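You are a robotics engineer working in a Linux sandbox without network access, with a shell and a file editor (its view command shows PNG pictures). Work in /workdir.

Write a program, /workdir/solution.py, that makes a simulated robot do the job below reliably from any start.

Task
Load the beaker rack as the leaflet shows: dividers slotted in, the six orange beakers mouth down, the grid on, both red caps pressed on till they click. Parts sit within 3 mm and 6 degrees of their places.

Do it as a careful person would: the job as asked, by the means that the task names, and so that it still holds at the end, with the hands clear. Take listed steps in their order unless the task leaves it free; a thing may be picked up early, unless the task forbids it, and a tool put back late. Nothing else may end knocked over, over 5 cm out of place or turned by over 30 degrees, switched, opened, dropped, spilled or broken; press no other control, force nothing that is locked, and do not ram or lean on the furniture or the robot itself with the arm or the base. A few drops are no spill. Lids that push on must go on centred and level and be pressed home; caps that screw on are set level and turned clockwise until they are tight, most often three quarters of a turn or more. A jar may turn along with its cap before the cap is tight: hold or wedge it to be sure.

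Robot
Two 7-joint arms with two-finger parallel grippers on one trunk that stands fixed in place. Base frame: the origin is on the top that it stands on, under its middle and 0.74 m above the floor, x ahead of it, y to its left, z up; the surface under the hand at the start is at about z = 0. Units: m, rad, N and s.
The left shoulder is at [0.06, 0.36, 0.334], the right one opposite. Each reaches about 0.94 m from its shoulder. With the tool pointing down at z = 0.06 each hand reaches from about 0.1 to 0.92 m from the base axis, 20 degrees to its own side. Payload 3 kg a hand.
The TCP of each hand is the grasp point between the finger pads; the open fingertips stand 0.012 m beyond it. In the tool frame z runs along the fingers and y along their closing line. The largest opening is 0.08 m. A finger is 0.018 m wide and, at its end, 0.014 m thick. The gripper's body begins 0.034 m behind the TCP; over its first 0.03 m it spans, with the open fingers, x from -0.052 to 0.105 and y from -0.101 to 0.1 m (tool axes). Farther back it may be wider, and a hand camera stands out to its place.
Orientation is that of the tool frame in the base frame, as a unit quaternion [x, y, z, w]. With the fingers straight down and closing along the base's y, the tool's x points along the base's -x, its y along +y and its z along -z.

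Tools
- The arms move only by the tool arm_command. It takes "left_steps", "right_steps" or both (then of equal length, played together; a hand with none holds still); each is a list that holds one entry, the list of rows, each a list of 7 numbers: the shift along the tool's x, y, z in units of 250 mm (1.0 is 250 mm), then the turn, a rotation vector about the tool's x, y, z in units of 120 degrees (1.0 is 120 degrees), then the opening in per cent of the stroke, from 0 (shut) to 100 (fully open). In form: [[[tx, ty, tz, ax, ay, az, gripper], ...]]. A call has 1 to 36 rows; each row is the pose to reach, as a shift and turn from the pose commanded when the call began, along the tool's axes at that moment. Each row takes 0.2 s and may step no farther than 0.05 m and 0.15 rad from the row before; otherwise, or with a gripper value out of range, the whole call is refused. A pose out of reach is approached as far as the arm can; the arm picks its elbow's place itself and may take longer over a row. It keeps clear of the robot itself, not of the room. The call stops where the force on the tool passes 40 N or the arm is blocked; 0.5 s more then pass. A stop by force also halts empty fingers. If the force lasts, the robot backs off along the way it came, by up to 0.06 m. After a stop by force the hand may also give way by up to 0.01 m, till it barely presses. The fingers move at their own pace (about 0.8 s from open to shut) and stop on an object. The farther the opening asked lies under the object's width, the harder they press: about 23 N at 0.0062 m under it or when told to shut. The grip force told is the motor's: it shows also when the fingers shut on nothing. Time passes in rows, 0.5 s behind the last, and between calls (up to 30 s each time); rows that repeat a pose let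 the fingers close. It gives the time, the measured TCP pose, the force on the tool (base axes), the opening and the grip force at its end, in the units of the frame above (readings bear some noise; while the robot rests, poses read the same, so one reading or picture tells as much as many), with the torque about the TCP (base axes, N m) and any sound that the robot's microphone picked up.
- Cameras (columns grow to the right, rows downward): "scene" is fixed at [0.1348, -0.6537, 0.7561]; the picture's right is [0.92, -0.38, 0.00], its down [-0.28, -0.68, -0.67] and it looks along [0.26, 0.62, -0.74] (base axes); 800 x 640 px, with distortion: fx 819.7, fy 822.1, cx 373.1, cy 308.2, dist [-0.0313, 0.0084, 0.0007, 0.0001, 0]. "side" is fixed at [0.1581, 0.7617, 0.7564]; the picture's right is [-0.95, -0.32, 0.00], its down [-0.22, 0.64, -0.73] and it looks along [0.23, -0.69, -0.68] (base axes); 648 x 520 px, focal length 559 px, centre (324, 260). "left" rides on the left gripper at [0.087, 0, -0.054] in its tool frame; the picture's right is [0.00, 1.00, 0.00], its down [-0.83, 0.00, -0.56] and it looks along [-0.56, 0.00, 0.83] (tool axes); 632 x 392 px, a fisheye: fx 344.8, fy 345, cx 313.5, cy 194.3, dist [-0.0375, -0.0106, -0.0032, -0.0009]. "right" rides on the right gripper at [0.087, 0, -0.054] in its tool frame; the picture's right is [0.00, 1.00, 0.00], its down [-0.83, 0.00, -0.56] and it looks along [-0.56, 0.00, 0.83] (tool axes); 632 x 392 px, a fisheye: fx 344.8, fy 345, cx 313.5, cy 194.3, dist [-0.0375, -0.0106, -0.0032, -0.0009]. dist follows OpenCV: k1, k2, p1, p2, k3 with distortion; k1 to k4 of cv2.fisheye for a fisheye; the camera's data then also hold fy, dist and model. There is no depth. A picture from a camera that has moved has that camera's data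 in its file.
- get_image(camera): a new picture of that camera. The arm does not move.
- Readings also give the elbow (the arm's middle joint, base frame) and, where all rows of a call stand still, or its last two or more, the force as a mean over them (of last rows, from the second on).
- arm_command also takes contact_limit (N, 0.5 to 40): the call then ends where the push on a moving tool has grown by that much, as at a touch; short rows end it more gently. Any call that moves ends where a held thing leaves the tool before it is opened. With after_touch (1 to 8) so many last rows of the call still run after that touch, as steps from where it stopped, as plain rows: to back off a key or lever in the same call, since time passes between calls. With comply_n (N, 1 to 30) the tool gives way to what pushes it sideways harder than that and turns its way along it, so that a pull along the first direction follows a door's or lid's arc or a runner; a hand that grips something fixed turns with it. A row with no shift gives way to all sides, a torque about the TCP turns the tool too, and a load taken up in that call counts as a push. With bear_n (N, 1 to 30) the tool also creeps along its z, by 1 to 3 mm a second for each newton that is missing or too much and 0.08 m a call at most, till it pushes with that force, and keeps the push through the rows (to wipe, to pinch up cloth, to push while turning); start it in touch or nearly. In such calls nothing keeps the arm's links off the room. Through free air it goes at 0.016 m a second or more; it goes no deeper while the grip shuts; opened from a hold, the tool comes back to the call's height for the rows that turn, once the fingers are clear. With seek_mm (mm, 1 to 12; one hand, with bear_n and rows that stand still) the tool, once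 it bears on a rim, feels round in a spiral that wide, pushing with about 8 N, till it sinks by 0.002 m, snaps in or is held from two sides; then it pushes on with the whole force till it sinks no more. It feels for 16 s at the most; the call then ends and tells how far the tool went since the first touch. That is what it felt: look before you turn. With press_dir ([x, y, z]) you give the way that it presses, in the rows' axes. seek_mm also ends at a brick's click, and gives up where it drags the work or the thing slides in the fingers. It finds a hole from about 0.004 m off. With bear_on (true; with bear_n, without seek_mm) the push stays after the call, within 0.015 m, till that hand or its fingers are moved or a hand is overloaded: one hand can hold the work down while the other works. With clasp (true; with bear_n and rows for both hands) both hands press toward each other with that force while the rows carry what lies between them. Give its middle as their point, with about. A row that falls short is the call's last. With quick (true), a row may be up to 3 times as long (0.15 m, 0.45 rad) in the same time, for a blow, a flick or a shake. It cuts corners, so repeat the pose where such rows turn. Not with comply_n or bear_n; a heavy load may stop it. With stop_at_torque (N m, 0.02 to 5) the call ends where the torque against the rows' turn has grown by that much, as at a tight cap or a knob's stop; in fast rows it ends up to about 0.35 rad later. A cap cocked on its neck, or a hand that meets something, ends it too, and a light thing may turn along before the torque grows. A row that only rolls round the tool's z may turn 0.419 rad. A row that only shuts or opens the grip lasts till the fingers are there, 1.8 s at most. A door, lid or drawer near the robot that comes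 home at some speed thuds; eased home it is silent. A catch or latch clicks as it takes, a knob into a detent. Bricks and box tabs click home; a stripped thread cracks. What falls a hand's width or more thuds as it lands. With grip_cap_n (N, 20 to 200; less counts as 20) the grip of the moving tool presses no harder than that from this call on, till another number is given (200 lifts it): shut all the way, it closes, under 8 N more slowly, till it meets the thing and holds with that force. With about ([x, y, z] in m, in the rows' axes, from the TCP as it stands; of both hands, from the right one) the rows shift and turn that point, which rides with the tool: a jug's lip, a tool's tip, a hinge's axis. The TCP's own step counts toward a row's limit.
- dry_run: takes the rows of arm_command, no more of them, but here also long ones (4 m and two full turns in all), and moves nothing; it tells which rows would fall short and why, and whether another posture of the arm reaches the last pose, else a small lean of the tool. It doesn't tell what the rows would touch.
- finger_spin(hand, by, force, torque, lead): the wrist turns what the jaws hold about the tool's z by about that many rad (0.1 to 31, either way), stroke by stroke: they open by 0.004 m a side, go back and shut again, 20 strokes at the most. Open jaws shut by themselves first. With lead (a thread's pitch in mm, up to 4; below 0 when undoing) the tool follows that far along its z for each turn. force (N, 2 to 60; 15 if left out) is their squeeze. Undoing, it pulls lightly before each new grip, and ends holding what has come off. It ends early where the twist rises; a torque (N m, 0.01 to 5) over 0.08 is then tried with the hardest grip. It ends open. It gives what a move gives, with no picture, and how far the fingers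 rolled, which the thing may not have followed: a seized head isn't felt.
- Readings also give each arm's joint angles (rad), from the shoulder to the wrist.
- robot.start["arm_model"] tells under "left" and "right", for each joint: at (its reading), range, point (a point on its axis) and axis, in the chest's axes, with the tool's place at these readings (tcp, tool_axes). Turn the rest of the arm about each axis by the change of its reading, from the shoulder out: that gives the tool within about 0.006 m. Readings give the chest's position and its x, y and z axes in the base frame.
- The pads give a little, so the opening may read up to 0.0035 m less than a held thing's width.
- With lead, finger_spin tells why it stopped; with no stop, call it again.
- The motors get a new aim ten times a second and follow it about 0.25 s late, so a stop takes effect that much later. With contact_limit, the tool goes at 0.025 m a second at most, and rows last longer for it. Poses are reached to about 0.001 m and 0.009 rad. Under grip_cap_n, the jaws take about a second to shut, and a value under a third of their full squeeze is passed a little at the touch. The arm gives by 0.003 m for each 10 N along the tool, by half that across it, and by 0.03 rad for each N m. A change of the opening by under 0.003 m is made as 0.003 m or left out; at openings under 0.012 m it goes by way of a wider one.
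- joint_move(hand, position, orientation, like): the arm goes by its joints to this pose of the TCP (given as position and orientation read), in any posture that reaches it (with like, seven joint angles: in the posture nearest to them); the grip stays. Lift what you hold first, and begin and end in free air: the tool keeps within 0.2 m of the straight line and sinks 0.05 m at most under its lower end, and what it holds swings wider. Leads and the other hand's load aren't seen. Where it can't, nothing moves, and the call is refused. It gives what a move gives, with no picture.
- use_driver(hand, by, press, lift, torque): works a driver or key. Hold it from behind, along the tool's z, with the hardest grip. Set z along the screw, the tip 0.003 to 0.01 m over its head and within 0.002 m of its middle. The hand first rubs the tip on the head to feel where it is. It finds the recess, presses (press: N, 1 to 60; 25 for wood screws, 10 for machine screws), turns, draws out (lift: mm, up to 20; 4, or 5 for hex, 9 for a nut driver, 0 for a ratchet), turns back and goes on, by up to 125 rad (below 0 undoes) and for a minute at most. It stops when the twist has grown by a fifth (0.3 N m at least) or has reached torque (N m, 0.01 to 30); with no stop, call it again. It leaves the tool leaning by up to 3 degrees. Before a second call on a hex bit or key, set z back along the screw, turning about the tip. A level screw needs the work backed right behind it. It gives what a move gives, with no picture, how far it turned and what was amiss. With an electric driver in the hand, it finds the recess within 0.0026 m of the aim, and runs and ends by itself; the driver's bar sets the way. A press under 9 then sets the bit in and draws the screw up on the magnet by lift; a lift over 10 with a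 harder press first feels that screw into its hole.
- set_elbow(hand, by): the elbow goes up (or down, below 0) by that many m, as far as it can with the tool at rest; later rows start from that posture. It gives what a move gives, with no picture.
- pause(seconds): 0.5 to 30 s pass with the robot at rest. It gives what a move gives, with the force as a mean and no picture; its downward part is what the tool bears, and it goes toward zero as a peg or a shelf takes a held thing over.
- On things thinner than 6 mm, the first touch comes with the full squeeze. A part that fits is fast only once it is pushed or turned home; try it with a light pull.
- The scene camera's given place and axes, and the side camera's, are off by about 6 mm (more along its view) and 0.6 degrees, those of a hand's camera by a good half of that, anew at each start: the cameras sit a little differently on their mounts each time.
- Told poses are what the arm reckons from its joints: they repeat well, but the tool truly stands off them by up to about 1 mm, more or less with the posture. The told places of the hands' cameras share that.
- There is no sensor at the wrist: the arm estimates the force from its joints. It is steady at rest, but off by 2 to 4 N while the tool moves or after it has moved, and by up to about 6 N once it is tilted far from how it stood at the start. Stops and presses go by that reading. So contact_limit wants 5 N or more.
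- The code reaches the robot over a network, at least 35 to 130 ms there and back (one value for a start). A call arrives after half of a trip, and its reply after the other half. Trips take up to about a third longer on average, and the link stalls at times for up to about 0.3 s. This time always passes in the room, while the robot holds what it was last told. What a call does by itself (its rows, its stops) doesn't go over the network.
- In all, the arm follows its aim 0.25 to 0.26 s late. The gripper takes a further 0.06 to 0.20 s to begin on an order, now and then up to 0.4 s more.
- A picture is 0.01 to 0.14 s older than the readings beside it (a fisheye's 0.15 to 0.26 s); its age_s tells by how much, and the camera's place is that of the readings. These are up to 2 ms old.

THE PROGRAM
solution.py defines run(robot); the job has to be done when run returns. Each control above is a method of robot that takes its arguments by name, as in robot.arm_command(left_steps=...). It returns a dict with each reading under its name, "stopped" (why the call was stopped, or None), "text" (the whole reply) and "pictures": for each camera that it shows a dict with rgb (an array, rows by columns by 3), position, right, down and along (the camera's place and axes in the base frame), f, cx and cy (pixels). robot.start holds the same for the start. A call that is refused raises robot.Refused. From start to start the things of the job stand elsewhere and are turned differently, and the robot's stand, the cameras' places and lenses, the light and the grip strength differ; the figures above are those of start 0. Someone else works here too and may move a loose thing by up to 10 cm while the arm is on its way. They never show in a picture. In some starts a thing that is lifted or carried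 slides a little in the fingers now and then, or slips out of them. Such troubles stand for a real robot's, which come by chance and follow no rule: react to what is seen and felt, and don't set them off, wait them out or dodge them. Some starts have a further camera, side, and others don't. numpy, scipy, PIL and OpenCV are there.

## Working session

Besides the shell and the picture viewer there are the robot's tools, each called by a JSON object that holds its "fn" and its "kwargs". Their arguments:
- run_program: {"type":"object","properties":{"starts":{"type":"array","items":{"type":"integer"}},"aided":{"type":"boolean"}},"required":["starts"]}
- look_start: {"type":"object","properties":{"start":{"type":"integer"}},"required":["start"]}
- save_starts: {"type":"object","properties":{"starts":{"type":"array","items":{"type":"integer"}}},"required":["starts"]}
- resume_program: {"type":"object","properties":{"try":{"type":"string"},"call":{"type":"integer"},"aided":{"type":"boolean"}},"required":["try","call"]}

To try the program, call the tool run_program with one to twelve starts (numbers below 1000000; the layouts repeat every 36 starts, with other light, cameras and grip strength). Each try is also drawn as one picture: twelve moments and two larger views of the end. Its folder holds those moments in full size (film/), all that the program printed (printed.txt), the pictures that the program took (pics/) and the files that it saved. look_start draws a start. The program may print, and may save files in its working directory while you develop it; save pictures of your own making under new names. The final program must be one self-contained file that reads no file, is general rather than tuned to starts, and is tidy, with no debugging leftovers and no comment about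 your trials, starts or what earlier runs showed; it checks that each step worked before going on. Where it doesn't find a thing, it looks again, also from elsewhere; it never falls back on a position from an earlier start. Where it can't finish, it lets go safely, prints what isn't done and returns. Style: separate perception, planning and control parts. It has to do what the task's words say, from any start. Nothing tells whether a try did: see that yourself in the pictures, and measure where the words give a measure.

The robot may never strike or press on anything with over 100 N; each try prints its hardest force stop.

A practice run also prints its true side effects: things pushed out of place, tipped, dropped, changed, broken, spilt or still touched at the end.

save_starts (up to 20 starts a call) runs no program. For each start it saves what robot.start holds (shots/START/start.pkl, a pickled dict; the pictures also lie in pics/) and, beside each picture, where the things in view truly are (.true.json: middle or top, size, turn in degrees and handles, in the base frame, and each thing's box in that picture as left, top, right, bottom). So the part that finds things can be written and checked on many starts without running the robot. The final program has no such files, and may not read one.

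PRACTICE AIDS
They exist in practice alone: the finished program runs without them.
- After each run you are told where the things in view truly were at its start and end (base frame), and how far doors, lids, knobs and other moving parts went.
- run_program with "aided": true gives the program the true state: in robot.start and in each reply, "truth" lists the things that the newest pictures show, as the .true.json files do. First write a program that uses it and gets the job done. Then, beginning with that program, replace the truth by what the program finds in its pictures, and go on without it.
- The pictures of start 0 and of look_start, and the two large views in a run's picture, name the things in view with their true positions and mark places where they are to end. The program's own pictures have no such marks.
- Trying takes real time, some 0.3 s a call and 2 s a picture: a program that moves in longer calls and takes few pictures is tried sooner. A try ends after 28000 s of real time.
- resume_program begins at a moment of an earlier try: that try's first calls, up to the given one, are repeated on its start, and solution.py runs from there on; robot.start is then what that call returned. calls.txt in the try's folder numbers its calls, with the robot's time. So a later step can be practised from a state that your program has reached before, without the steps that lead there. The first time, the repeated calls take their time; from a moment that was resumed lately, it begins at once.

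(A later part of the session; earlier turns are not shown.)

```bash
cd /workdir && cat src/40_planning.py
```

```text
# =============================================================================
# Planning
# =============================================================================

JOINT_MARGINS = np.array([0.1, 0.1, 0.1, 0.03, 0.1, 0.12, 0.2])
STRETCHED_ELBOW = 0.95
LINK_RADIUS = 0.06
RAISED_POSTURES = ((-0.3, 0, 2.5, 0, 0.95), (-0.45, 0, 2.3, 0, 1.3), (-0.7, 0, 2.3, 0, 1.55))
STRIDE, SWING = 0.035, 0.13
HEADROOM = 0.034
SWING_MARGIN, GLIDE_MARGIN = 0.03, 0.012
BACK_OFF = 0.03
HUB = np.array([0.36, 0, 0])
STEEP = 0.45
TIGHT = 0.0015
ROOMY = 1.8
ARM_MARGIN = 0.022


class Arm:
    """The kinematics of one arm, with its elbow kept above the line to the wrist."""

    def __init__(self, start, side):
        model = start["arm_model"][side]
        chest = pose(start["chest position"], np.array(start["chest axes"]).T)
        self.rest = np.array(model["at"])
        self.limits = np.array(model["range"])
        self.points = apply(chest, model["point"])
        self.axes = unit(np.array(model["axis"]) @ chest[:3, :3].T)
        self.tool = chest @ pose(model["tcp"], np.array(model["tool_axes"]).T)
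        self.spins = np.zeros((7, 1, 4, 4))     # how each joint's turn moves a point
        self.spins[:, 0, :3, :3] = np.cross(np.eye(3), self.axes[:, None])
        self.spins[:, 0, :3, 3] = np.cross(self.points, self.axes)
        self.shoulder = self.points[1]
        self.sense = np.sign(self.axes[0, 2])   # the arms are mirror images of each other

    def forward(self, angles):
        """Tool poses, joint points and joint axes for rows of joint angles."""
        turns = (angles - self.rest).T[..., None, None]
        joints = np.eye(4) + np.sin(turns) * self.spins + (1 - np.cos(turns)) * (self.spins @ self.spins)
        frames = np.stack(list(itertools.accumulate(joints, np.matmul)), 1)
        points, axes = ((frames[..., :3, :3] @ vectors[..., None])[..., 0] for vectors in (self.points, self.axes))
        return frames[:, -1] @ self.tool, points + frames[..., :3, 3], axes

    def azimuth(self, points):
        away = np.asarray(points)[..., :2] - self.shoulder[:2]
        return np.arctan2(away[..., 1], away[..., 0])

    def solve(self, poses):
        """Joint angles for the poses, and by how much they stay inside their limits."""
        poses = np.asarray(poses)
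        azimuth = self.azimuth(poses[:, :3, 3])
        angles = np.tile([0, 0.1, 0, 2.2, 0, 0.8, 0], (len(poses), 1))
        angles[:, 0] = self.sense * azimuth
        angles[:, 6] = self.sense * (azimuth - np.arctan2(-poses[:, 0, 1], poses[:, 1, 1]))
        moving = [0, 1, 3, 4, 5, 6]
        for _ in range(20):
            tools, points, axes = self.forward(angles)
            spin = np.cross(tools[:, :3, :3], poses[:, :3, :3], axis=1).sum(2) / 2
            error = np.c_[(poses - tools)[:, :3, 3], 0.3 * spin]
            if np.abs(error).max() < 1e-6:
                break
            rows = np.concatenate([np.cross(axes, tools[:, None, :3, 3] - points), 0.3 * axes], 2)
            rows = rows[:, moving]
            normal = rows @ rows.transpose(0, 2, 1) + 1e-4 * np.eye(6)
            step = np.linalg.solve(normal, rows @ error[:, :, None])[:, :, 0]
            angles[:, moving] += step / np.maximum(1, np.abs(step).max(1, keepdims=True) / 0.4)
            angles[:, 3] = np.clip(angles[:, 3], 0.6, 3.3)
        middle = self.limits[6].mean()
        angles[:, 6] = wrap(angles[:, 6] - middle) + middle
        room = np.minimum(angles - self.limits[:, 0], self.limits[:, 1] - angles) - JOINT_MARGINS
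        room = np.minimum(room.min(1), angles[:, 3] - STRETCHED_ELBOW)
        return angles, np.where(np.abs(tools - poses).max((1, 2)) < 1e-3, room, -1)

    def sweep(self, postures):
        """Rows of joint angles after the first posture through the others, in steps that the tool may take."""
        fine = np.vstack([np.linspace(a, b, 20, endpoint=False) for a, b in zip(postures, postures[1:])] + postures[-1:])
        tools = self.forward(fine)[0]
        turned = Rotation.from_matrix(tools[:, :3, :3])
        steps = np.max([np.linalg.norm(np.diff(tools[:, :3, 3], axis=0), axis=1) / STRIDE,
                        (turned[1:] * turned[:-1].inv()).magnitude() / SWING,
                        np.abs(np.diff(fine, axis=0)).max(1) / (1.5 * SWING)], axis=0)
        way = np.r_[0, np.cumsum(steps + 1e-4)]
        return np.array([np.interp(way[-1] * ease(way[-1]), way, joint) for joint in fine.T]).T

    def balls(self, angles):
        """Centres of the balls that cover the links; the first six cover the upper arm."""
        tools, points, axes = self.forward(angles)
        shoulder, upper, elbow, wrist, flange = (points[:, k] for k in (1, 2, 3, 4, 6))
        forearm, inward, along = -self.sense * axes[:, 4], self.sense * axes[:, 5], tools[:, :3, 2]
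        centres = [shoulder + side * axes[:, 1] for side in (0, 0.072, -0.072)]
        centres += [shoulder + part * (upper - shoulder) for part in (0.33, 0.62, 0.9)]
        centres += [elbow + side * axes[:, 3] for side in (0.055, -0.055)]
        centres += [wrist + back * forearm for back in (0.32, 0.25, 0.18)]
        centres += [wrist + 0.1 * forearm + 0.06 * inward, wrist + 0.072 * inward, wrist]
        centres += [flange - back * along for back in (0.05, 0.135)]
        return np.stack(centres, 1)

    def solids(self, angles, opening, margin=ARM_MARGIN):
        angles = np.array([angles])
        hand = placed(hand_solids(opening), self.forward(angles)[0][0])
        return grown(hand + [Solid.ball(centre, LINK_RADIUS) for centre in self.balls(angles)[0]], margin)


def slab(height):
    return Solid.box((-1, 2), (-2, 2), (-1, height))


def nearest(clouds, solids, ample=0.04):
    """For each cloud of points the distance to the nearest solid, up to `ample`."""
    points = np.ascontiguousarray(clouds.reshape(-1, 3).T)
    distances = np.full(points.shape[1], ample)
    bounds = np.array([solid.bounds for solid in solids]) + [[-ample], [ample]]
    for k in np.flatnonzero(((bounds[:, 0] < points.max(1)) & (bounds[:, 1] > points.min(1))).all(1)):
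        close = np.flatnonzero(((points > bounds[k, 0, :, None]) & (points < bounds[k, 1, :, None])).all(0))
        if len(close):
            distances[close] = np.minimum(distances[close], solids[k].distance(points[:, close].T))
    return distances.reshape(len(clouds), -1).min(1)


@dataclass
class Space:
    """What one arm has to keep clear of, and what it carries (in the tool frame)."""

    arm: Arm
    obstacles: list
    opening: float = STROKE
    load: list = field(default_factory=list)

    @cached_property
    def skin(self):
        return np.vstack([hand_skin(round(self.opening, 3))] + [solid.skin(0.012) for solid in self.load])

    def free(self, angles, ample=0.04):
        """For each row of joint angles, the distance to the nearest obstacle, up to `ample`."""
        links = nearest(self.arm.balls(angles)[:, 8:], self.obstacles, LINK_RADIUS + ample) - LINK_RADIUS
        return np.minimum(nearest(carried(self.skin, self.arm.forward(angles)[0]), self.obstacles, ample), links)

    def clearance(self, poses):
        """For each pose: the room left to the joints, and to the obstacles."""
        angles, room = self.arm.solve(poses)
        free = np.full(len(angles), -1.0)
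        if (room > 0).any():
            free[room > 0] = self.free(angles[room > 0])
        return room, free

    def route(self, start, goal):
        """Postures that lead clear of everything from the start's joint angles to the goal's pose, or None."""
        (end,), (room,) = self.arm.solve([goal])
        if room < 0 or self.free(end[None])[0] < 0:
            return None
        for margin in (SWING_MARGIN, GLIDE_MARGIN):
            for postures in self._detours(np.array([start, end])):
                if self.passable([start, *postures, end], margin):
                    return [*postures, end]
        for first, last in itertools.product(self._exits(start), self._exits(end)):
            for postures in self._detours(np.array([first, last])):
                if self.passable([first, *postures, last], GLIDE_MARGIN):
                    return [first, *postures, last, end]
        return None

    def passable(self, postures, margin):
        """Whether the way through the postures keeps the margin, or soon gains it from a tight end."""
        angles = self.arm.sweep(postures)
        first, last = self.free(np.array([postures[0], postures[-1]]))
        rows = np.arange(len(angles))
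        needed = np.minimum(margin, np.minimum(first + 0.003 * rows, last + 0.003 * rows[::-1]) - 0.003)
        return (self.free(angles) > needed).all()

    def _exits(self, angles):
        """Postures in the roomiest spots nearby to which a straight way leads from this one."""
        tool = self.arm.forward(angles[None])[0][0]
        ways = unit(np.array([*itertools.product((-1, 0, 1), (-1, 0, 1), (0, 1)), -tool[:3, 2]]))
        options, room = self.arm.solve([pose(length * way) @ tool for way in ways for length in (0.1, 0.2)])
        options = options[room > 0]
        if len(options):
            options = options[np.argsort(-self.free(options, 0.15))]
        return list(itertools.islice((option for option in options if self.passable([angles, option], 0.004)), 3))

    def _detours(self, ends):
        """Postures to pass between the two ends, from none to the widest detour."""
        yield []
        tools = self.arm.forward(ends)[0]
        inward = unit((HUB - tools[:, :3, 3]) * (1, 1, 0))
        for rise, aside in ((0.03, 0), (0.06, 0), (0.03, 0.06), (0.1, 0), (0.06, 0.12), (0.16, 0), (0.12, 0.2), (0.24, 0)):
            angles, room = self.arm.solve([pose(rise * Z + aside * way) @ tool for way, tool in zip(inward, tools)])
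            yield from (angles[:1][room[:1] > 0], angles[1:][room[1:] > 0], angles[room > 0])
        for posture in RAISED_POSTURES:
            raised = np.c_[ends[:, :1], [posture] * 2, ends[:, 6:]]
            yield from ([raised.mean(0)], raised[:1], raised[1:], raised)
        first, _, third, elbow, *wrist = ends[0]
        for bend in (min(elbow, 2.1), min(elbow, 1.7)):     # with the upper arm upright, a wound shoulder unwinds
            yield [np.array([first + part * third, 0, (1 - part) * third, bend, *wrist]) for part in (0, 1)]


def ease(count):
    """Fractions of a way of `count` full steps, with a gentle start and end."""
    steps = np.array([0.4] + [1.0] * max(0, math.ceil(count - 0.8)) + [0.4])
    return np.cumsum(steps) / steps.sum()


def line(start, goal, stride):
    """Poses along the straight way from start to goal."""
    step = untwist(inverse(start) @ goal)
    count = max(np.linalg.norm(step[:3]) / stride, np.linalg.norm(step[3:]) / SWING)
    return [start @ twist(step * part) for part in ease(count)]


def parking(arm):
    """Where a hand waits out of the other's way."""
    sign = np.sign(arm.shoulder[1])
    return shift(0.33, 0.66 * sign, 0.34) @ downward(45 * DEGREE * sign)


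# ---- where to look from -----------------------------------------------------

def gaze(target, yaw, pitch, distance, aim=(0, 0)):
    """The tool pose that has the target at that distance from its camera, at the aim in its picture."""
    tool = downward(yaw, pitch)
    tool[:3, 3] = target - apply(tool @ CAMERA_MOUNT, distance * unit(np.r_[aim, 1]))
    return tool


def vantages(space, target, distance, aside=False):
    """Clear tool poses from which the camera sees the target: in the middle, or also to a side."""
    aims = ((0, 0), (0.75, 0), (-0.75, 0), (0.6, 0.3), (-0.6, 0.3)) if aside else ((0, 0),)
    poses = np.array([gaze(target, yaw * DEGREE, pitch * DEGREE, reach * distance, aim)
                      for yaw in range(0, 360, 15) for pitch in (-10, 5, 20, 32)
                      for reach in (1, 1.15, 1.35, 1.6) for aim in aims])
    room, free = space.clearance(poses)
    return poses[(room > 0.08) & (free > HEADROOM)]


def viewpoints(poses, space, camera, points, blockers, count, taken=()):
    """Those of the tool poses that show the points best, from directions unlike each other and those taken."""
    points = points[::len(points) // 40 + 1]
    target = points.mean(0)
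    eyes = (poses @ camera.mount)[:, :3, 3] - target
    blockers = [solid for solid in blockers if solid.distance(target) < 0.3]
    shown = np.array([Viewpoint(camera, tool, space.opening).past(space.load).shows(points, blockers).mean()
                      for tool in poses])
    broadside = (unit(eyes) @ np.linalg.inv(np.cov(points.T) + 1e-5 * np.eye(3)) * unit(eyes)).sum(1)
    merit = 1.5 * shown - 3 * np.linalg.norm(eyes, axis=1) + 0.2 * np.log(broadside)
    directions, chosen = [unit(apply(tool, camera.mount[:3, 3]) - target) for tool in taken], []
    for _ in range(count):
        apart = np.min([np.linalg.norm(unit(eyes) - direction, axis=1) for direction in directions] or [0], axis=0)
        chosen.append(np.argmax(merit + np.minimum(apart, 0.9)))
        directions.append(unit(eyes[chosen[-1]]))
    return by_roll(poses[sorted(set(chosen))], space.arm)


def spread_out(poses, arm, count):
    """Some of the tool poses that differ most in their turn."""
    turned = Rotation.from_matrix(poses[:, :3, :3])
    low = 3 * poses[:, 2, 3]
    chosen = [np.argmin(low)]
    while len(chosen) < count:
        apart = np.min([(turned * turned[k].inv()).magnitude() for k in chosen], axis=0)
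        chosen.append(np.argmax(apart - low))
    return by_roll(poses[sorted(set(chosen))], arm)


def by_roll(poses, arm):
    return poses[np.argsort(arm.solve(poses)[0][:, 6])]


# ---- how to hold things -----------------------------------------------------

@dataclass(eq=False)
class Grip:
    """A tool pose in the frame of a thing, the thing's width there, and how awkward it is.

    With `graze` the fingertips go down to what the thing lies on.
    """

    tool: np.ndarray
    width: float
    cost: float = 0.0
    graze: bool = False

    @property
    def taking(self):
        return min(STROKE, self.width + (0.012 if self.graze else 0.015))

    @property
    def leaving(self):
        return min(STROKE, max(0.014, self.width + 0.008))


def fitting(shape, grips):
    """The grips in which the hand stays clear of the thing itself."""
    return [grip for grip in grips
            if nearest(apply(grip.tool, hand_skin(round(grip.leaving, 3)))[None], shape.solids)[0] > 0.0005]


@cache
def usual_grips(shape):
    """The grips from above."""
    holds = {LONG_DIVIDER: [(x, 0.049, 0, DIVIDER_THICKNESS, 20 * abs(x)) for x in (0, 0.012, -0.012, 0.05, -0.05)],
             SHORT_DIVIDER: [(sign * x, 0.05, 0, DIVIDER_THICKNESS, 25 * x)
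                             for x in (0.018, 0.027, 0.036) for sign in (1, -1)],
             BEAKER: [(0, 0.074, 0, 0.048, 0), (0, 0.081, 0, 0.048, 0.9)],
             GRID: [(0, 0.021, math.pi / 2, 0.06, 0), (0, 0.021, 0, 0.012, 0.3)],
             CAP: [(0, 0.016, 0, 0.02, 0), (0, 0.021, 0, 0.02, 1.3)]}[shape]
< truncated lines 305-326 >
...EIGHT - 0.007)] + [(half, middle), (-half, middle)]
    grips = [Grip(shift(x, 0, z) @ tool, DIVIDER_THICKNESS, 0.8 + 8 * abs(x)) for x, z in rim for tool in sweep]
    for x, pitch, roll, flip in itertools.product(stations, (0, 15, -15, 30, -30), (0, 9, -9, 18, -18), (0, math.pi)):
        tool = shift(x, 0, middle) @ turn(X, math.pi / 2) @ downward(flip) @ turn(Y, pitch * DEGREE) @ turn(X, roll * DEGREE)
        tips = apply(tool, [(along, across, FINGERTIP) for along in (0.009, -0.009) for across in (middle, -middle)])
        depth = tips[:, 1].reshape(2, 2).max(0).min() - DIVIDER_THICKNESS / 2
        grips.append(Grip(shift(y=-depth) @ tool, DIVIDER_HEIGHT * math.cos(roll * DEGREE),
                          1 + 8 * abs(x) + 0.05 * abs(pitch) + 0.05 * abs(roll), graze=True))
    return fitting(shape, grips)


@cache
def spins(shape):
    """The turns about its own axis that leave a thing as it is."""
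    return np.array([turn(Z, angle) for angle in np.arange(0, 2 * math.pi - 0.01, shape.symmetry or 10 * DEGREE)])


def backed_off(tools, distance):
    """The tools drawn back along their pads, as steeply upward as that goes."""
    closing = tools[..., :3, 1]
    backed = tools.copy()
    backed[..., :3, 3] += distance * unit(Z - closing * closing[..., 2:])
    return backed


def lowest(tools, skin):
    return (tools[..., 2, :3] @ skin.T).min(-1) + tools[..., 2, 3]


def hovering(tools, skin, height):
    """The tools backed off and raised until the skin passes over that height."""
    raised = backed_off(tools, BACK_OFF)
    raised[..., 2, 3] += np.maximum(0, height + HEADROOM - lowest(raised, skin))
    return raised


# ---- what to do next --------------------------------------------------------

@dataclass(eq=False)
class Take:
    """An arm's hold on a thing; `tool` is the grip's pose with the spin that suits the thing where it is."""

    side: str
    thing: Thing
    grip: Grip
    tool: np.ndarray = None
    mark: float = 0.0


@dataclass(eq=False)
class Move:
    """A thing's way to a pose: into its place, to the other hand's grip, or else onto the table."""

    take: Take
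    goal: np.ndarray
    mark: float
    place: Place = None
    partner: Grip = None


def best(options):
    return max(options, key=lambda option: option.mark, default=None)


def opposite(side):
    return SIDES[1 - SIDES.index(side)]


class Planner:
    """Chooses things, arms, grips and goals."""

    def __init__(self, arms, bench):
        self.arms, self.bench = arms, bench
        self.parked = {side: arm.solids(arm.solve([parking(arm)])[0][0], STROKE) for side, arm in arms.items()}
        self.shunned = []

    def shun(self, side, tool):
        """Remember a pose at which an arm met with trouble."""
        self.shunned.append((side, tool))

    def next_move(self, shape):
        """The best thing of a shape to take next, and where to bring it."""
        things = self.bench.lying(shape)
        things = [thing for thing in things if self.bench.on_rack(thing)] or things
        usual = self.takes(things, usual_grips(shape))
        return self.seating(usual) or self.roundabout(usual + self.takes(things, other_grips(shape)))

    def roundabout(self, takes):
        if takes and takes[0].thing.shape.round:
            return self.relay(takes)
        return self.seating(takes) or self.handover(takes)

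    def rate(self, side, shape, poses, grips, jaws, near):
        """Marks (grips by poses of a thing) for the room that a hand has among the near solids, and on its way."""
        arm, bench = self.arms[side], self.bench
        tools = poses[None] @ np.array([grip.tool for grip in grips])[:, None]
        marks = np.full(tools.shape[:2], -np.inf)
        steep = tools[..., 2, 2] < -STEEP
        room = np.full(marks.shape, -1.0)
        if steep.any():
            room[steep] = arm.solve(tools[steep])[1]
        near, height = near + [slab(0)], bench.height()
        high = [slab(height), *bench.tall(), *self.parked[opposite(side)]]
        for row in np.flatnonzero((room > 0).any(1)):
            grip, columns = grips[row], np.flatnonzero(room[row] > 0)
            there = backed_off(tools[row, columns], 0.004 * grip.graze)
            low = Space(arm, near, getattr(grip, jaws))
            free = nearest(carried(low.skin, there), near, 0.02)
            free[nearest(carried(skin_of(finger_solids(grip.width)[::3], 0.004), there), near, 0.02) < 0] = -1
            if not (free > TIGHT).any():
                continue
            columns, there, free = (values[free > TIGHT] for values in (columns, there, free))
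            above = Space(arm, high, STROKE, placed(shape.solids, inverse(grip.tool)))
            top = hovering(there, above.skin, height)
            free = np.minimum(free, low.clearance(there)[1])
            for passed in (backed_off(there, BACK_OFF / 2), backed_off(there, BACK_OFF), (there + top) / 2):
                free = np.minimum(free, nearest(carried(low.skin, passed), near, 0.02))
                local = np.linalg.inv(poses[columns]) @ passed
                free[nearest(carried(low.skin, local), shape.solids) < 0] = -1
            top_room, top_free = above.clearance(top)
            least = np.minimum(room[row, columns], top_room)
            mark = 2 * np.minimum(free / 0.008, 1) + np.minimum(least / 0.25, 1) + 5 * np.minimum(free, 0.02) + 0.1 * least
            mark -= np.maximum(0, np.linalg.norm(there[:, :3, 3] - arm.shoulder, axis=1) - 0.55)
            marks[row, columns] = np.where((free > TIGHT) & (top_room > 0.02) & (top_free > 0.012), mark, -np.inf)
        for tool in (tool for troubled, tool in self.shunned if troubled == side):
            apart = np.linalg.norm(tools[..., :3, :3] - tool[:3, :3], axis=(2, 3))
            marks -= 1.2 * np.exp(-(apart / 0.6) ** 2) * (np.linalg.norm((tools - tool)[..., :3, 3], axis=2) < 0.03)
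        return marks

    def takes(self, things, grips, without=()):
        """For each arm, thing and grip the best spin, the best first."""
        found = []
        for side, thing in itertools.product(self.arms, things if grips else []):
            turned = spins(thing.shape)
            marks = self.rate(side, thing.shape, thing.pose @ turned, grips, "taking", self.bench.solids(thing, *without))
            found += [Take(side, thing, grip, turned[row.argmax()] @ grip.tool, row.max() - grip.cost)
                      for grip, row in zip(grips, marks) if row.max() > -np.inf]
        return sorted(found, key=lambda take: -take.mark)

    def moves(self, takes, poses, without=(), place=None):
        """For the takes that can leave their thing at one of the poses, the best of those poses.

        At a place in the rack it is better if the camera faces the rack's middle.
        """
        found = []
        for side in self.arms:
            own = [take for take in takes if take.side == side]
            grips = list(dict.fromkeys(take.grip for take in own))
            if own:
                near = self.bench.solids(*(take.thing for take in own), *without)
                marks = self.rate(side, own[0].thing.shape, poses, grips, "leaving", near)
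                tools = poses[None] @ np.array([grip.tool for grip in grips])[:, None]
                outward = ((tools[..., :3, 3] - self.bench.rack.middle) * tools[..., :3, 0]).sum(-1)
                rows = dict(zip(grips, marks + 3 * outward.clip(-0.1, 0.1) * bool(place)))
                found += [Move(take, poses[rows[take.grip].argmax()], take.mark + rows[take.grip].max(), place)
                          for take in own if rows[take.grip].max() > -np.inf]
        return found

    def due(self, shape, without):
        """The vacant places, but for those whose part would hem in another of them."""
        bench, places = self.bench, self.bench.vacant(shape)

        def access(place, filled):
            near = bench.solids(*without) + [s for other in filled if other is not place for s in bench.part(other).solids]
            poses = bench.part(place).pose @ spins(shape)
            return max(self.rate(side, shape, poses, usual_grips(shape), "leaving", near).max() for side in self.arms)

        needs = {place: min(ROOMY, access(place, []) - 0.3)
                 for place in places if len(places) > 1 and access(place, places) < ROOMY}
        return [place for place in places
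                if all(place is other or access(other, [place]) >= need for other, need in needs.items())] or places

    def seating(self, takes, without=()):
        """Share out the vacant places among the things, and begin with the hardest pair that is due."""
        if not takes:
            return None
        bench, things = self.bench, list(dict.fromkeys(take.thing for take in takes))
        staying = [thing for thing in bench.loose if thing not in [*things, *without]]
        places, table = bench.vacant(things[0].shape), []
        for place in places:
            part = bench.part(place)
            open_ = all(thing.distance(part.skin).min() > 0 for thing in staying)
            moves = self.moves(takes, part.pose @ spins(place.shape), without, place) if open_ else []
            table.append([best(move for move in moves if move.take.thing is thing) for thing in things])
        marks = np.array([[move.mark if move else -100 for move in row] for row in table])
        if marks.max() == -100:
            return None
        due = self.due(things[0].shape, [*things, *without])
        marks += 20 * np.array([[place in due] for place in places]) - 2 * marks.max(1, keepdims=True).clip(0)
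        pairs = [table[row][column] for row, column in zip(*linear_sum_assignment(marks, maximize=True))]
        return min((move for move in pairs if move and move.place in due), key=lambda move: move.mark, default=None)

    def relay(self, takes):
        """Set a round thing down on bare table: upright, or else lying so that it can be stood up next."""
        bench, shape = self.bench, takes[0].thing.shape
        takes = takes[:40]
        things = [take.thing for take in takes]
        room = np.min([solid.distance(bench.bare + 0.004 * Z) for solid in bench.solids(*set(things))], axis=0)
        reach = np.abs(bench.bare[:, 0] - 0.37) + 0.5 * np.abs(bench.bare[:, 1])
        away = np.linalg.norm(bench.bare - things[0].middle, axis=1)
        order = np.argsort(reach + away - 5 * np.minimum(room, 0.11))
        spots = bench.bare[order[room[order] > 0.055]][:36:2]
        tilts = (-14, 14) if shape is BEAKER else (-24, -12, 12, 24)
        for angles, spot in itertools.product([(0,), tilts], spots):
            move = best(self.moves(takes, rests(shape, spot, angles)))
            gone = [move.take.thing] if move else []
            if move and self.seating(self.takes([Thing(shape, pose(spot))], usual_grips(shape), gone), gone):
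                return move
        for spot in spots[:6]:
            for goal in rests(shape, spot, (-93, 93))[::3]:
                move = best(self.moves(takes, goal[None]))
                gone = [move.take.thing] if move else []
                onward = self.takes([Thing(shape, goal)], other_grips(shape), gone) if move else []
                if self.moves(onward, rests(shape, spot, (0, *tilts)), gone):
                    return move
        return None

    def handover(self, takes):
        """Pass a divider to the other hand, which takes it by its top edge."""
        if not takes or takes[0].thing.shape not in DIVIDERS:
            return None
        shape, gone = takes[0].thing.shape, [take.thing for take in takes]
        grips = usual_grips(shape)
        seats = np.vstack([self.bench.rack.pose @ place.pose @ spins(shape) for place in self.bench.vacant(shape)])
        seat_marks = {side: self.rate(side, shape, seats, grips, "leaving", self.bench.solids(*gone)).max(1)
                      for side in self.arms}
        pairs = []
        for take in takes[:150]:
            holder = placed(hand_solids(take.grip.taking), take.grip.tool)
            for grip, mark in zip(grips, seat_marks[opposite(take.side)]):
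                for spin in spins(shape) if mark > -np.inf else ():
                    partner = Grip(spin @ grip.tool, grip.width)
                    free = nearest(apply(partner.tool, hand_skin(partner.taking))[None], holder, 0.02)[0]
                    if free > 0.008:
                        pairs.append(Move(take, None, take.mark + mark - grip.cost + 100 * free, partner=partner))
        for move in sorted(pairs, key=lambda pair: -pair.mark)[:40]:
            move.goal = self.meeting(move)
            if move.goal is not None:
                return move
        return None

    def meeting(self, move):
        """A pose in the air at which both hands can hold the thing, or None."""
        bench, shape, side = self.bench, move.take.thing.shape, move.take.side
        holder, taker = self.arms[side], self.arms[opposite(side)]
        between = unit(move.take.grip.tool[:3, 2] + move.partner.tool[:3, 2])
        upright = pose(rotation=Rotation.align_vectors([-Z], [between])[0].as_matrix()) @ pose(-shape.middle)
        poses = np.array([shift(x, y, bench.height() + z) @ turn(Z, yaw * DEGREE) @ upright
                          for x in (0.32, 0.4) for y in (-0.12, 0, 0.12) for z in (0.11, 0.16) for yaw in range(0, 360, 15)])
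        around = [slab(bench.height()), *bench.tall()]
        held = placed(shape.solids, inverse(move.take.grip.tool))
        rooms = []
        for arm, grip, load in ((holder, move.take.grip, held), (taker, move.partner, [])):
            room, free = Space(arm, around, STROKE, load).clearance(poses @ grip.tool)
            rooms.append(np.where(free > SWING_MARGIN, np.minimum(room, 0.3), -1))
        room = np.min(rooms, axis=0)
        for index in np.argsort(0.5 * poses[:, 2, 3] - room)[:min(20, np.sum(room > 0.08))]:
            angles = holder.solve([poses[index] @ move.take.grip.tool])[0][0]
            tools = [poses[index] @ move.partner.tool @ shift(z=-back) for back in (0, 0.03, 0.06)]
            approach, reached = taker.solve(tools)
            links = nearest(taker.balls(approach)[:, 6:], holder.solids(angles, STROKE, 0), 0.1) - LINK_RADIUS
            hands = Space(taker, holder.solids(angles, move.take.grip.taking, 0), move.partner.taking).free(approach)
            if reached.min() > 0.03 and links.min() > 0.015 and hands.min() > 0.006:
                return poses[index]
        return None


def rests(shape, spot, angles):
    """Poses of a round thing that touches the table at a spot, leaning by these degrees to all sides."""
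    leaning = np.array([turn(Y, angle * DEGREE) @ pose(-shape.middle) for angle in angles])
    leaning[:, 2, 3] -= lowest(leaning, shape.skin)
    return (pose(spot) @ spins(shape)[:, None] @ leaning).reshape(-1, 4, 4)


def resting(matrix):
    """Where a round thing comes to rest that is let go at this pose."""
    return pose(matrix[:3, 3] * (1, 1, 0)) if lean(matrix) < 1 else matrix
```

```bash
cd /workdir && cat src/50_control.py; sed -n 300,330p src/40_planning.py
```

```text
# =============================================================================
# Control
# =============================================================================

ROWS_PER_CALL = 36
ROW_SHIFT = 0.25
ROW_TURN = 120 * DEGREE
TOUCH = 8
WIDE_SWING = 1.6
ELBOW_DRIFT = 0.3


class Link:
    """The robot's tools, with the newest readings kept."""

    def __init__(self, robot):
        self.robot = robot
        self.readings = robot.start

    def call(self, tool, **arguments):
        try:
            reply = getattr(self.robot, tool)(**arguments)
        except self.robot.Refused as refusal:
            raise Refusal(f"{tool} was refused: {refusal}") from refusal
        if "left_position" in reply:
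            self.readings = reply
        return reply


@dataclass(eq=False)
class Load(Thing):
    """A held thing, with its pose in the tool frame."""

    width: float = 0.0
    source: np.ndarray = None   # the pose of the tool when it was taken
    taken: Thing = None         # how it was meant to sit in the fingers
    first: Sighting = None      # how the hand's own camera saw it then
    usual: bool = True          # whether it was taken upright and from above
    refusals: int = 0           # how often it would not go into its place

    @property
    def grip(self):
        return Grip(inverse(self.pose), self.width)


class Hand:
    """One arm with its gripper and camera."""

    def __init__(self, link, side):
        self.link, self.side = link, side
        self.arm = Arm(link.readings, side)
        self.camera = Camera(link.readings["pictures"][side])
        self.asked = STROKE
        self.load = None
        self.clicked = False

    def reading(self, name):
        return self.link.readings[f"{self.side}_{name}"]

    @property
    def pose(self):
        return pose(self.reading("position"), Rotation.from_quat(self.reading("orientation")).as_matrix())

    @property
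    def width(self):
        return self.reading("width")

    @property
    def angles(self):
        return np.array(self.reading("joint angles"))

    @property
    def posture(self):
        """The joint angles for the tool's pose with the elbow up."""
        (angles,), (room,) = self.arm.solve([self.pose])
        return angles if room > -0.08 and abs(angles[6] - self.angles[6]) < math.pi else self.angles

    def check(self, reply, goal):
        """Raise a setback if the load is gone, or the arm ended astray; tell whether a force stopped it."""
        self.clicked |= any(sound in str(reply.get("heard")) for sound in ("snap", "click"))
        if self.load and ("left the tool" in str(reply["stopped"]) or self.width < 0.5 * self.load.width):
            load, self.load = self.load, None
            raise Loss(Thing(load.shape, self.pose @ load.pose))
        distance, angle = gap(goal, self.pose)
        if not reply["stopped"] and (distance > 0.012 or angle > 0.08):
            raise Setback(f"the {self.side} arm fell short of its aim")
        return bool(reply["stopped"])

    def follow(self, poses, **options):
        """Go through the poses; tell whether the arm was stopped on the way."""
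        poses = list(poses)
        while poses:
            rows, local = [], inverse(self.pose)
            while poses and len(rows) < ROWS_PER_CALL:
                step = untwist(local @ poses[0])
                if np.linalg.norm(step[3:]) > 2.9:
                    break
                rows.append([*step[:3] / ROW_SHIFT, *step[3:] / ROW_TURN, 100 * self.asked / STROKE])
                goal = poses.pop(0)
            steps = {f"{self.side}_steps": [np.array(rows).tolist()]}
            if self.check(self.link.call("arm_command", **steps, **options), goal):
                return True
        return False

    def move(self, poses):
        """Go through the poses in free air, and come to rest."""
        if self.follow([*poses, poses[-1], poses[-1]]):
            raise Setback(f"the {self.side} arm met something")

    def slide(self, goal, stride=0.025):
        self.move(line(self.pose, goal, stride))

    def trim(self, goal):
        """Slide to the goal, and again while the load is off to a side."""
        for _ in range(4):
            self.slide(goal)
            if np.abs(apply(goal, self.load.skin) - self.held().skin)[:, :2].max() < 0.0006:
                return

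    def glide(self, postures):
        """Go by rows along the way that the joints would take from the first posture through the others."""
        self.move([*self.arm.forward(self.arm.sweep(postures))[0]])

    def swing(self, angles):
        """Go by the joints to a posture, or by rows where the robot will not."""
        if abs(angles[0] - self.angles[0]) > WIDE_SWING:
            self.swing((angles + self.angles) / 2)
        goal = self.arm.forward(np.array([angles]))[0][0]
        orientation = Rotation.from_matrix(goal[:3, :3]).as_quat()
        try:
            reply = self.link.call("joint_move", hand=self.side, position=goal[:3, 3].tolist(),
                                   orientation=orientation.tolist(), like=angles.tolist())
        except Refusal:
            self.glide([self.angles, angles])
            return
        if self.check(reply, goal):
            raise Setback(f"the {self.side} arm met something")

    def feel(self, goal, limit=TOUCH, stride=0.01):
        """Go slowly toward the goal; tell whether something was touched on the way."""
        return self.follow([*line(self.pose, goal, stride), goal, goal], contact_limit=limit)

    def grip(self, opening, **options):
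        self.asked = opening
        self.follow([self.pose] * 3, **options)

    def clasp(self, shape):
        """Shut the fingers on a thing; the thin-walled beakers get a gentle grip."""
        self.grip(0, grip_cap_n=20 if shape is BEAKER else 200)

    def release(self, opening):
        self.load = None
        self.grip(opening)

    def snap(self):
        """A picture from the hand's camera, with the camera's pose as the tool's readings give it."""
        picture = self.link.call("get_image", camera=self.side)["pictures"][self.side]
        axes = np.array([picture["right"], picture["down"], picture["along"]]).T
        turned = Rotation.from_matrix(axes @ CAMERA_MOUNT[:3, :3].T).as_matrix()
        return View(self.camera, picture["rgb"], pose(self.reading("position"), turned), self.width)

    @property
    def cargo(self):
        """The solids of the load in the tool frame."""
        return self.load.solids if self.load else []

    def held(self):
        """The load where it now is."""
        return Thing(self.load.shape, self.pose @ self.load.pose)

    def solids(self, margin):
        return self.arm.solids(self.angles, self.width, margin) + (self.held().solids if self.load else [])


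class Pilot:
    """Moves the hands about over the bench, clear of its things and of each other."""

    def __init__(self, hands, bench):
        self.hands, self.bench = hands, bench

    def other(self, hand):
        return self.hands[opposite(hand.side)]

    def airspace(self, hand):
        other = self.other(hand)
        obstacles = [slab(self.bench.height()), *self.bench.tall(), *other.solids(ARM_MARGIN * self.parked(other))]
        return Space(hand.arm, obstacles, max(hand.width, hand.asked), hand.cargo)

    def travel(self, hand, goal):
        """Go by the joints, which is quick but strays a little; with a load or in a tight spot by rows."""
        space = self.airspace(hand)
        route = None if hand.load else space.route(hand.angles, goal)
        for planned, angles in itertools.pairwise([hand.angles, *(route or ())]):
            if space.free(hand.arm.sweep([hand.angles, angles])).min() < SWING_MARGIN - 0.003:
                self.glide(hand, space, [planned, angles])
            elif np.abs(angles - hand.angles).max() > 0.02:
                hand.swing(angles)
        if route is None:
            route = space.route(hand.posture, goal)
            if route is None:
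                raise Impasse(f"the {hand.side} hand has no clear way")
            self.glide(hand, space, [hand.posture, *route])

    def glide(self, hand, space, postures):
        """Go by rows, in which the arm lets its elbow drift."""
        self.raise_elbow(hand, space)
        hand.glide(postures)
        self.raise_elbow(hand, space)

    @staticmethod
    def raise_elbow(hand, space):
        """Bring a drifted elbow back up, if the tool stays about where it is meanwhile."""
        if np.abs(hand.posture - hand.angles).max() > ELBOW_DRIFT:
            angles = np.linspace(hand.angles, hand.posture, 9)
            stray = np.abs(hand.arm.forward(angles)[0] - hand.pose)[:, :3, 3].max()
            note("  elbow", hand.angles, hand.posture, stray, space.free(angles).min())  #DEV
            if stray < 0.025 and space.free(angles).min() > GLIDE_MARGIN:
                hand.swing(hand.posture)

    @staticmethod
    def parked(hand):
        return gap(hand.pose, parking(hand.arm))[0] < 0.02

    def park(self, hand):
        if not self.parked(hand):
            self.withdraw(hand)
            self.travel(hand, parking(hand.arm))

    def above(self, hand, tool, load=None):
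        """The pose from which the hand comes down to this pose of its tool."""
        load = load or hand.load
        return hovering(tool, Space(hand.arm, [], STROKE, load.solids if load else []).skin, self.bench.height())

    def withdraw(self, hand):
        """Rise from among the things."""
        skin, height = self.airspace(hand).skin, self.bench.height()
        if lowest(hand.pose, skin) < height + HEADROOM - 0.005:
            start, top = hand.pose, hovering(hand.pose, skin, height)
            middle = backed_off(start, BACK_OFF)
            hand.move(line(start, middle, 0.008) + line(middle, top, 0.02))

    def look_from(self, hand, tool):
        self.travel(hand, tool)
        hand.move([hand.pose])
        return hand.snap().past(hand.cargo)

    def tour(self, hand, tools):
        """Views from those of the tool poses to which there is a clear way."""
        views = []
        for tool in tools:
            with contextlib.suppress(Impasse):
                views.append(self.look_from(hand, tool))
        return views

    def look_at(self, hand, points, blockers, distance, count, taken=(), aside=False):
        """Views of the points from several directions."""
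        space = self.airspace(hand)
        options = vantages(space, points.mean(0), distance, aside or bool(hand.load))
        if not len(options):
            return []
        blockers = blockers + self.other(hand).solids(0)
        return self.tour(hand, viewpoints(options, space, hand.camera, points, blockers, count, taken))

    def onlooker(self, target, distance):
        """The hand that has the most places to look at the target from, with the other one parked."""
        around = [slab(self.bench.height()), *self.bench.tall()]
        hand = max(self.hands.values(),
                   key=lambda hand: len(vantages(Space(hand.arm, around), target, distance)) * (1.5 - self.parked(hand) / 2))
        self.park(self.other(hand))
        self.withdraw(hand)
        hand.asked = STROKE
        hand.move([hand.pose])
        return hand
             SHORT_DIVIDER: [(sign * x, 0.05, 0, DIVIDER_THICKNESS, 25 * x)
                             for x in (0.018, 0.027, 0.036) for sign in (1, -1)],
             BEAKER: [(0, 0.074, 0, 0.048, 0), (0, 0.081, 0, 0.048, 0.9)],
             GRID: [(0, 0.021, math.pi / 2, 0.06, 0), (0, 0.021, 0, 0.012, 0.3)],
             CAP: [(0, 0.016, 0, 0.02, 0), (0, 0.021, 0, 0.02, 1.3)]}[shape]
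    grips = []
    for (x, z, yaw, width, cost), pitch in itertools.product(holds, [*range(-40, 40, 8), *range(40, 57, 4)]):
        tool = downward(yaw, pitch * DEGREE)
        dip = lowest(tool, skin_of(finger_solids(width), 1)) + FINGERTIP
        toll = (pitch / 40) ** 2 + max(0, -pitch / 120)
        grips.append(Grip(shift(x, 0, z - dip * (shape is CAP)) @ tool, width, cost + toll))
    return fitting(shape, grips)


@cache
def other_grips(shape):
    """The grips for things that have fallen over."""
    sweep = [downward(0, pitch * DEGREE) for pitch in range(0, 360, 15)]
    if shape.round:
        holds = {BEAKER: [(0.068, 0, 0.048), (0.055, 0.006, 0.05), (0.04, 0.014, 0.051), (0.015, 0.006, 0.054)],
                 CAP: [(0.01, 0.004, 0.02), (0.01, 0.007, 0.02), (0.012, 0.009, 0.02)]}[shape]
        return fitting(shape, [Grip(shift(z=z) @ tool @ shift(z=-back), width, 1) for z, back, width in holds for tool in sweep])
    if shape is GRID:
        return []
    half, middle = shape.solids[0].half[0] - 0.008, DIVIDER_HEIGHT / 2
    stations = np.linspace(-half, half, 9)
    rim = [(x, z) for x in stations for z in (0.007, DIVIDER_HEIGHT - 0.007)] + [(half, middle), (-half, middle)]
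    grips = [Grip(shift(x, 0, z) @ tool, DIVIDER_THICKNESS, 0.8 + 8 * abs(x)) for x, z in rim for tool in sweep]
    for x, pitch, roll, flip in itertools.product(stations, (0, 15, -15, 30, -30), (0, 9, -9, 18, -18), (0, math.pi)):
        tool = shift(x, 0, middle) @ turn(X, math.pi / 2) @ downward(flip) @ turn(Y, pitch * DEGREE) @ turn(X, roll * DEGREE)
        tips = apply(tool, [(along, across, FINGERTIP) for along in (0.009, -0.009) for across in (middle, -middle)])
```

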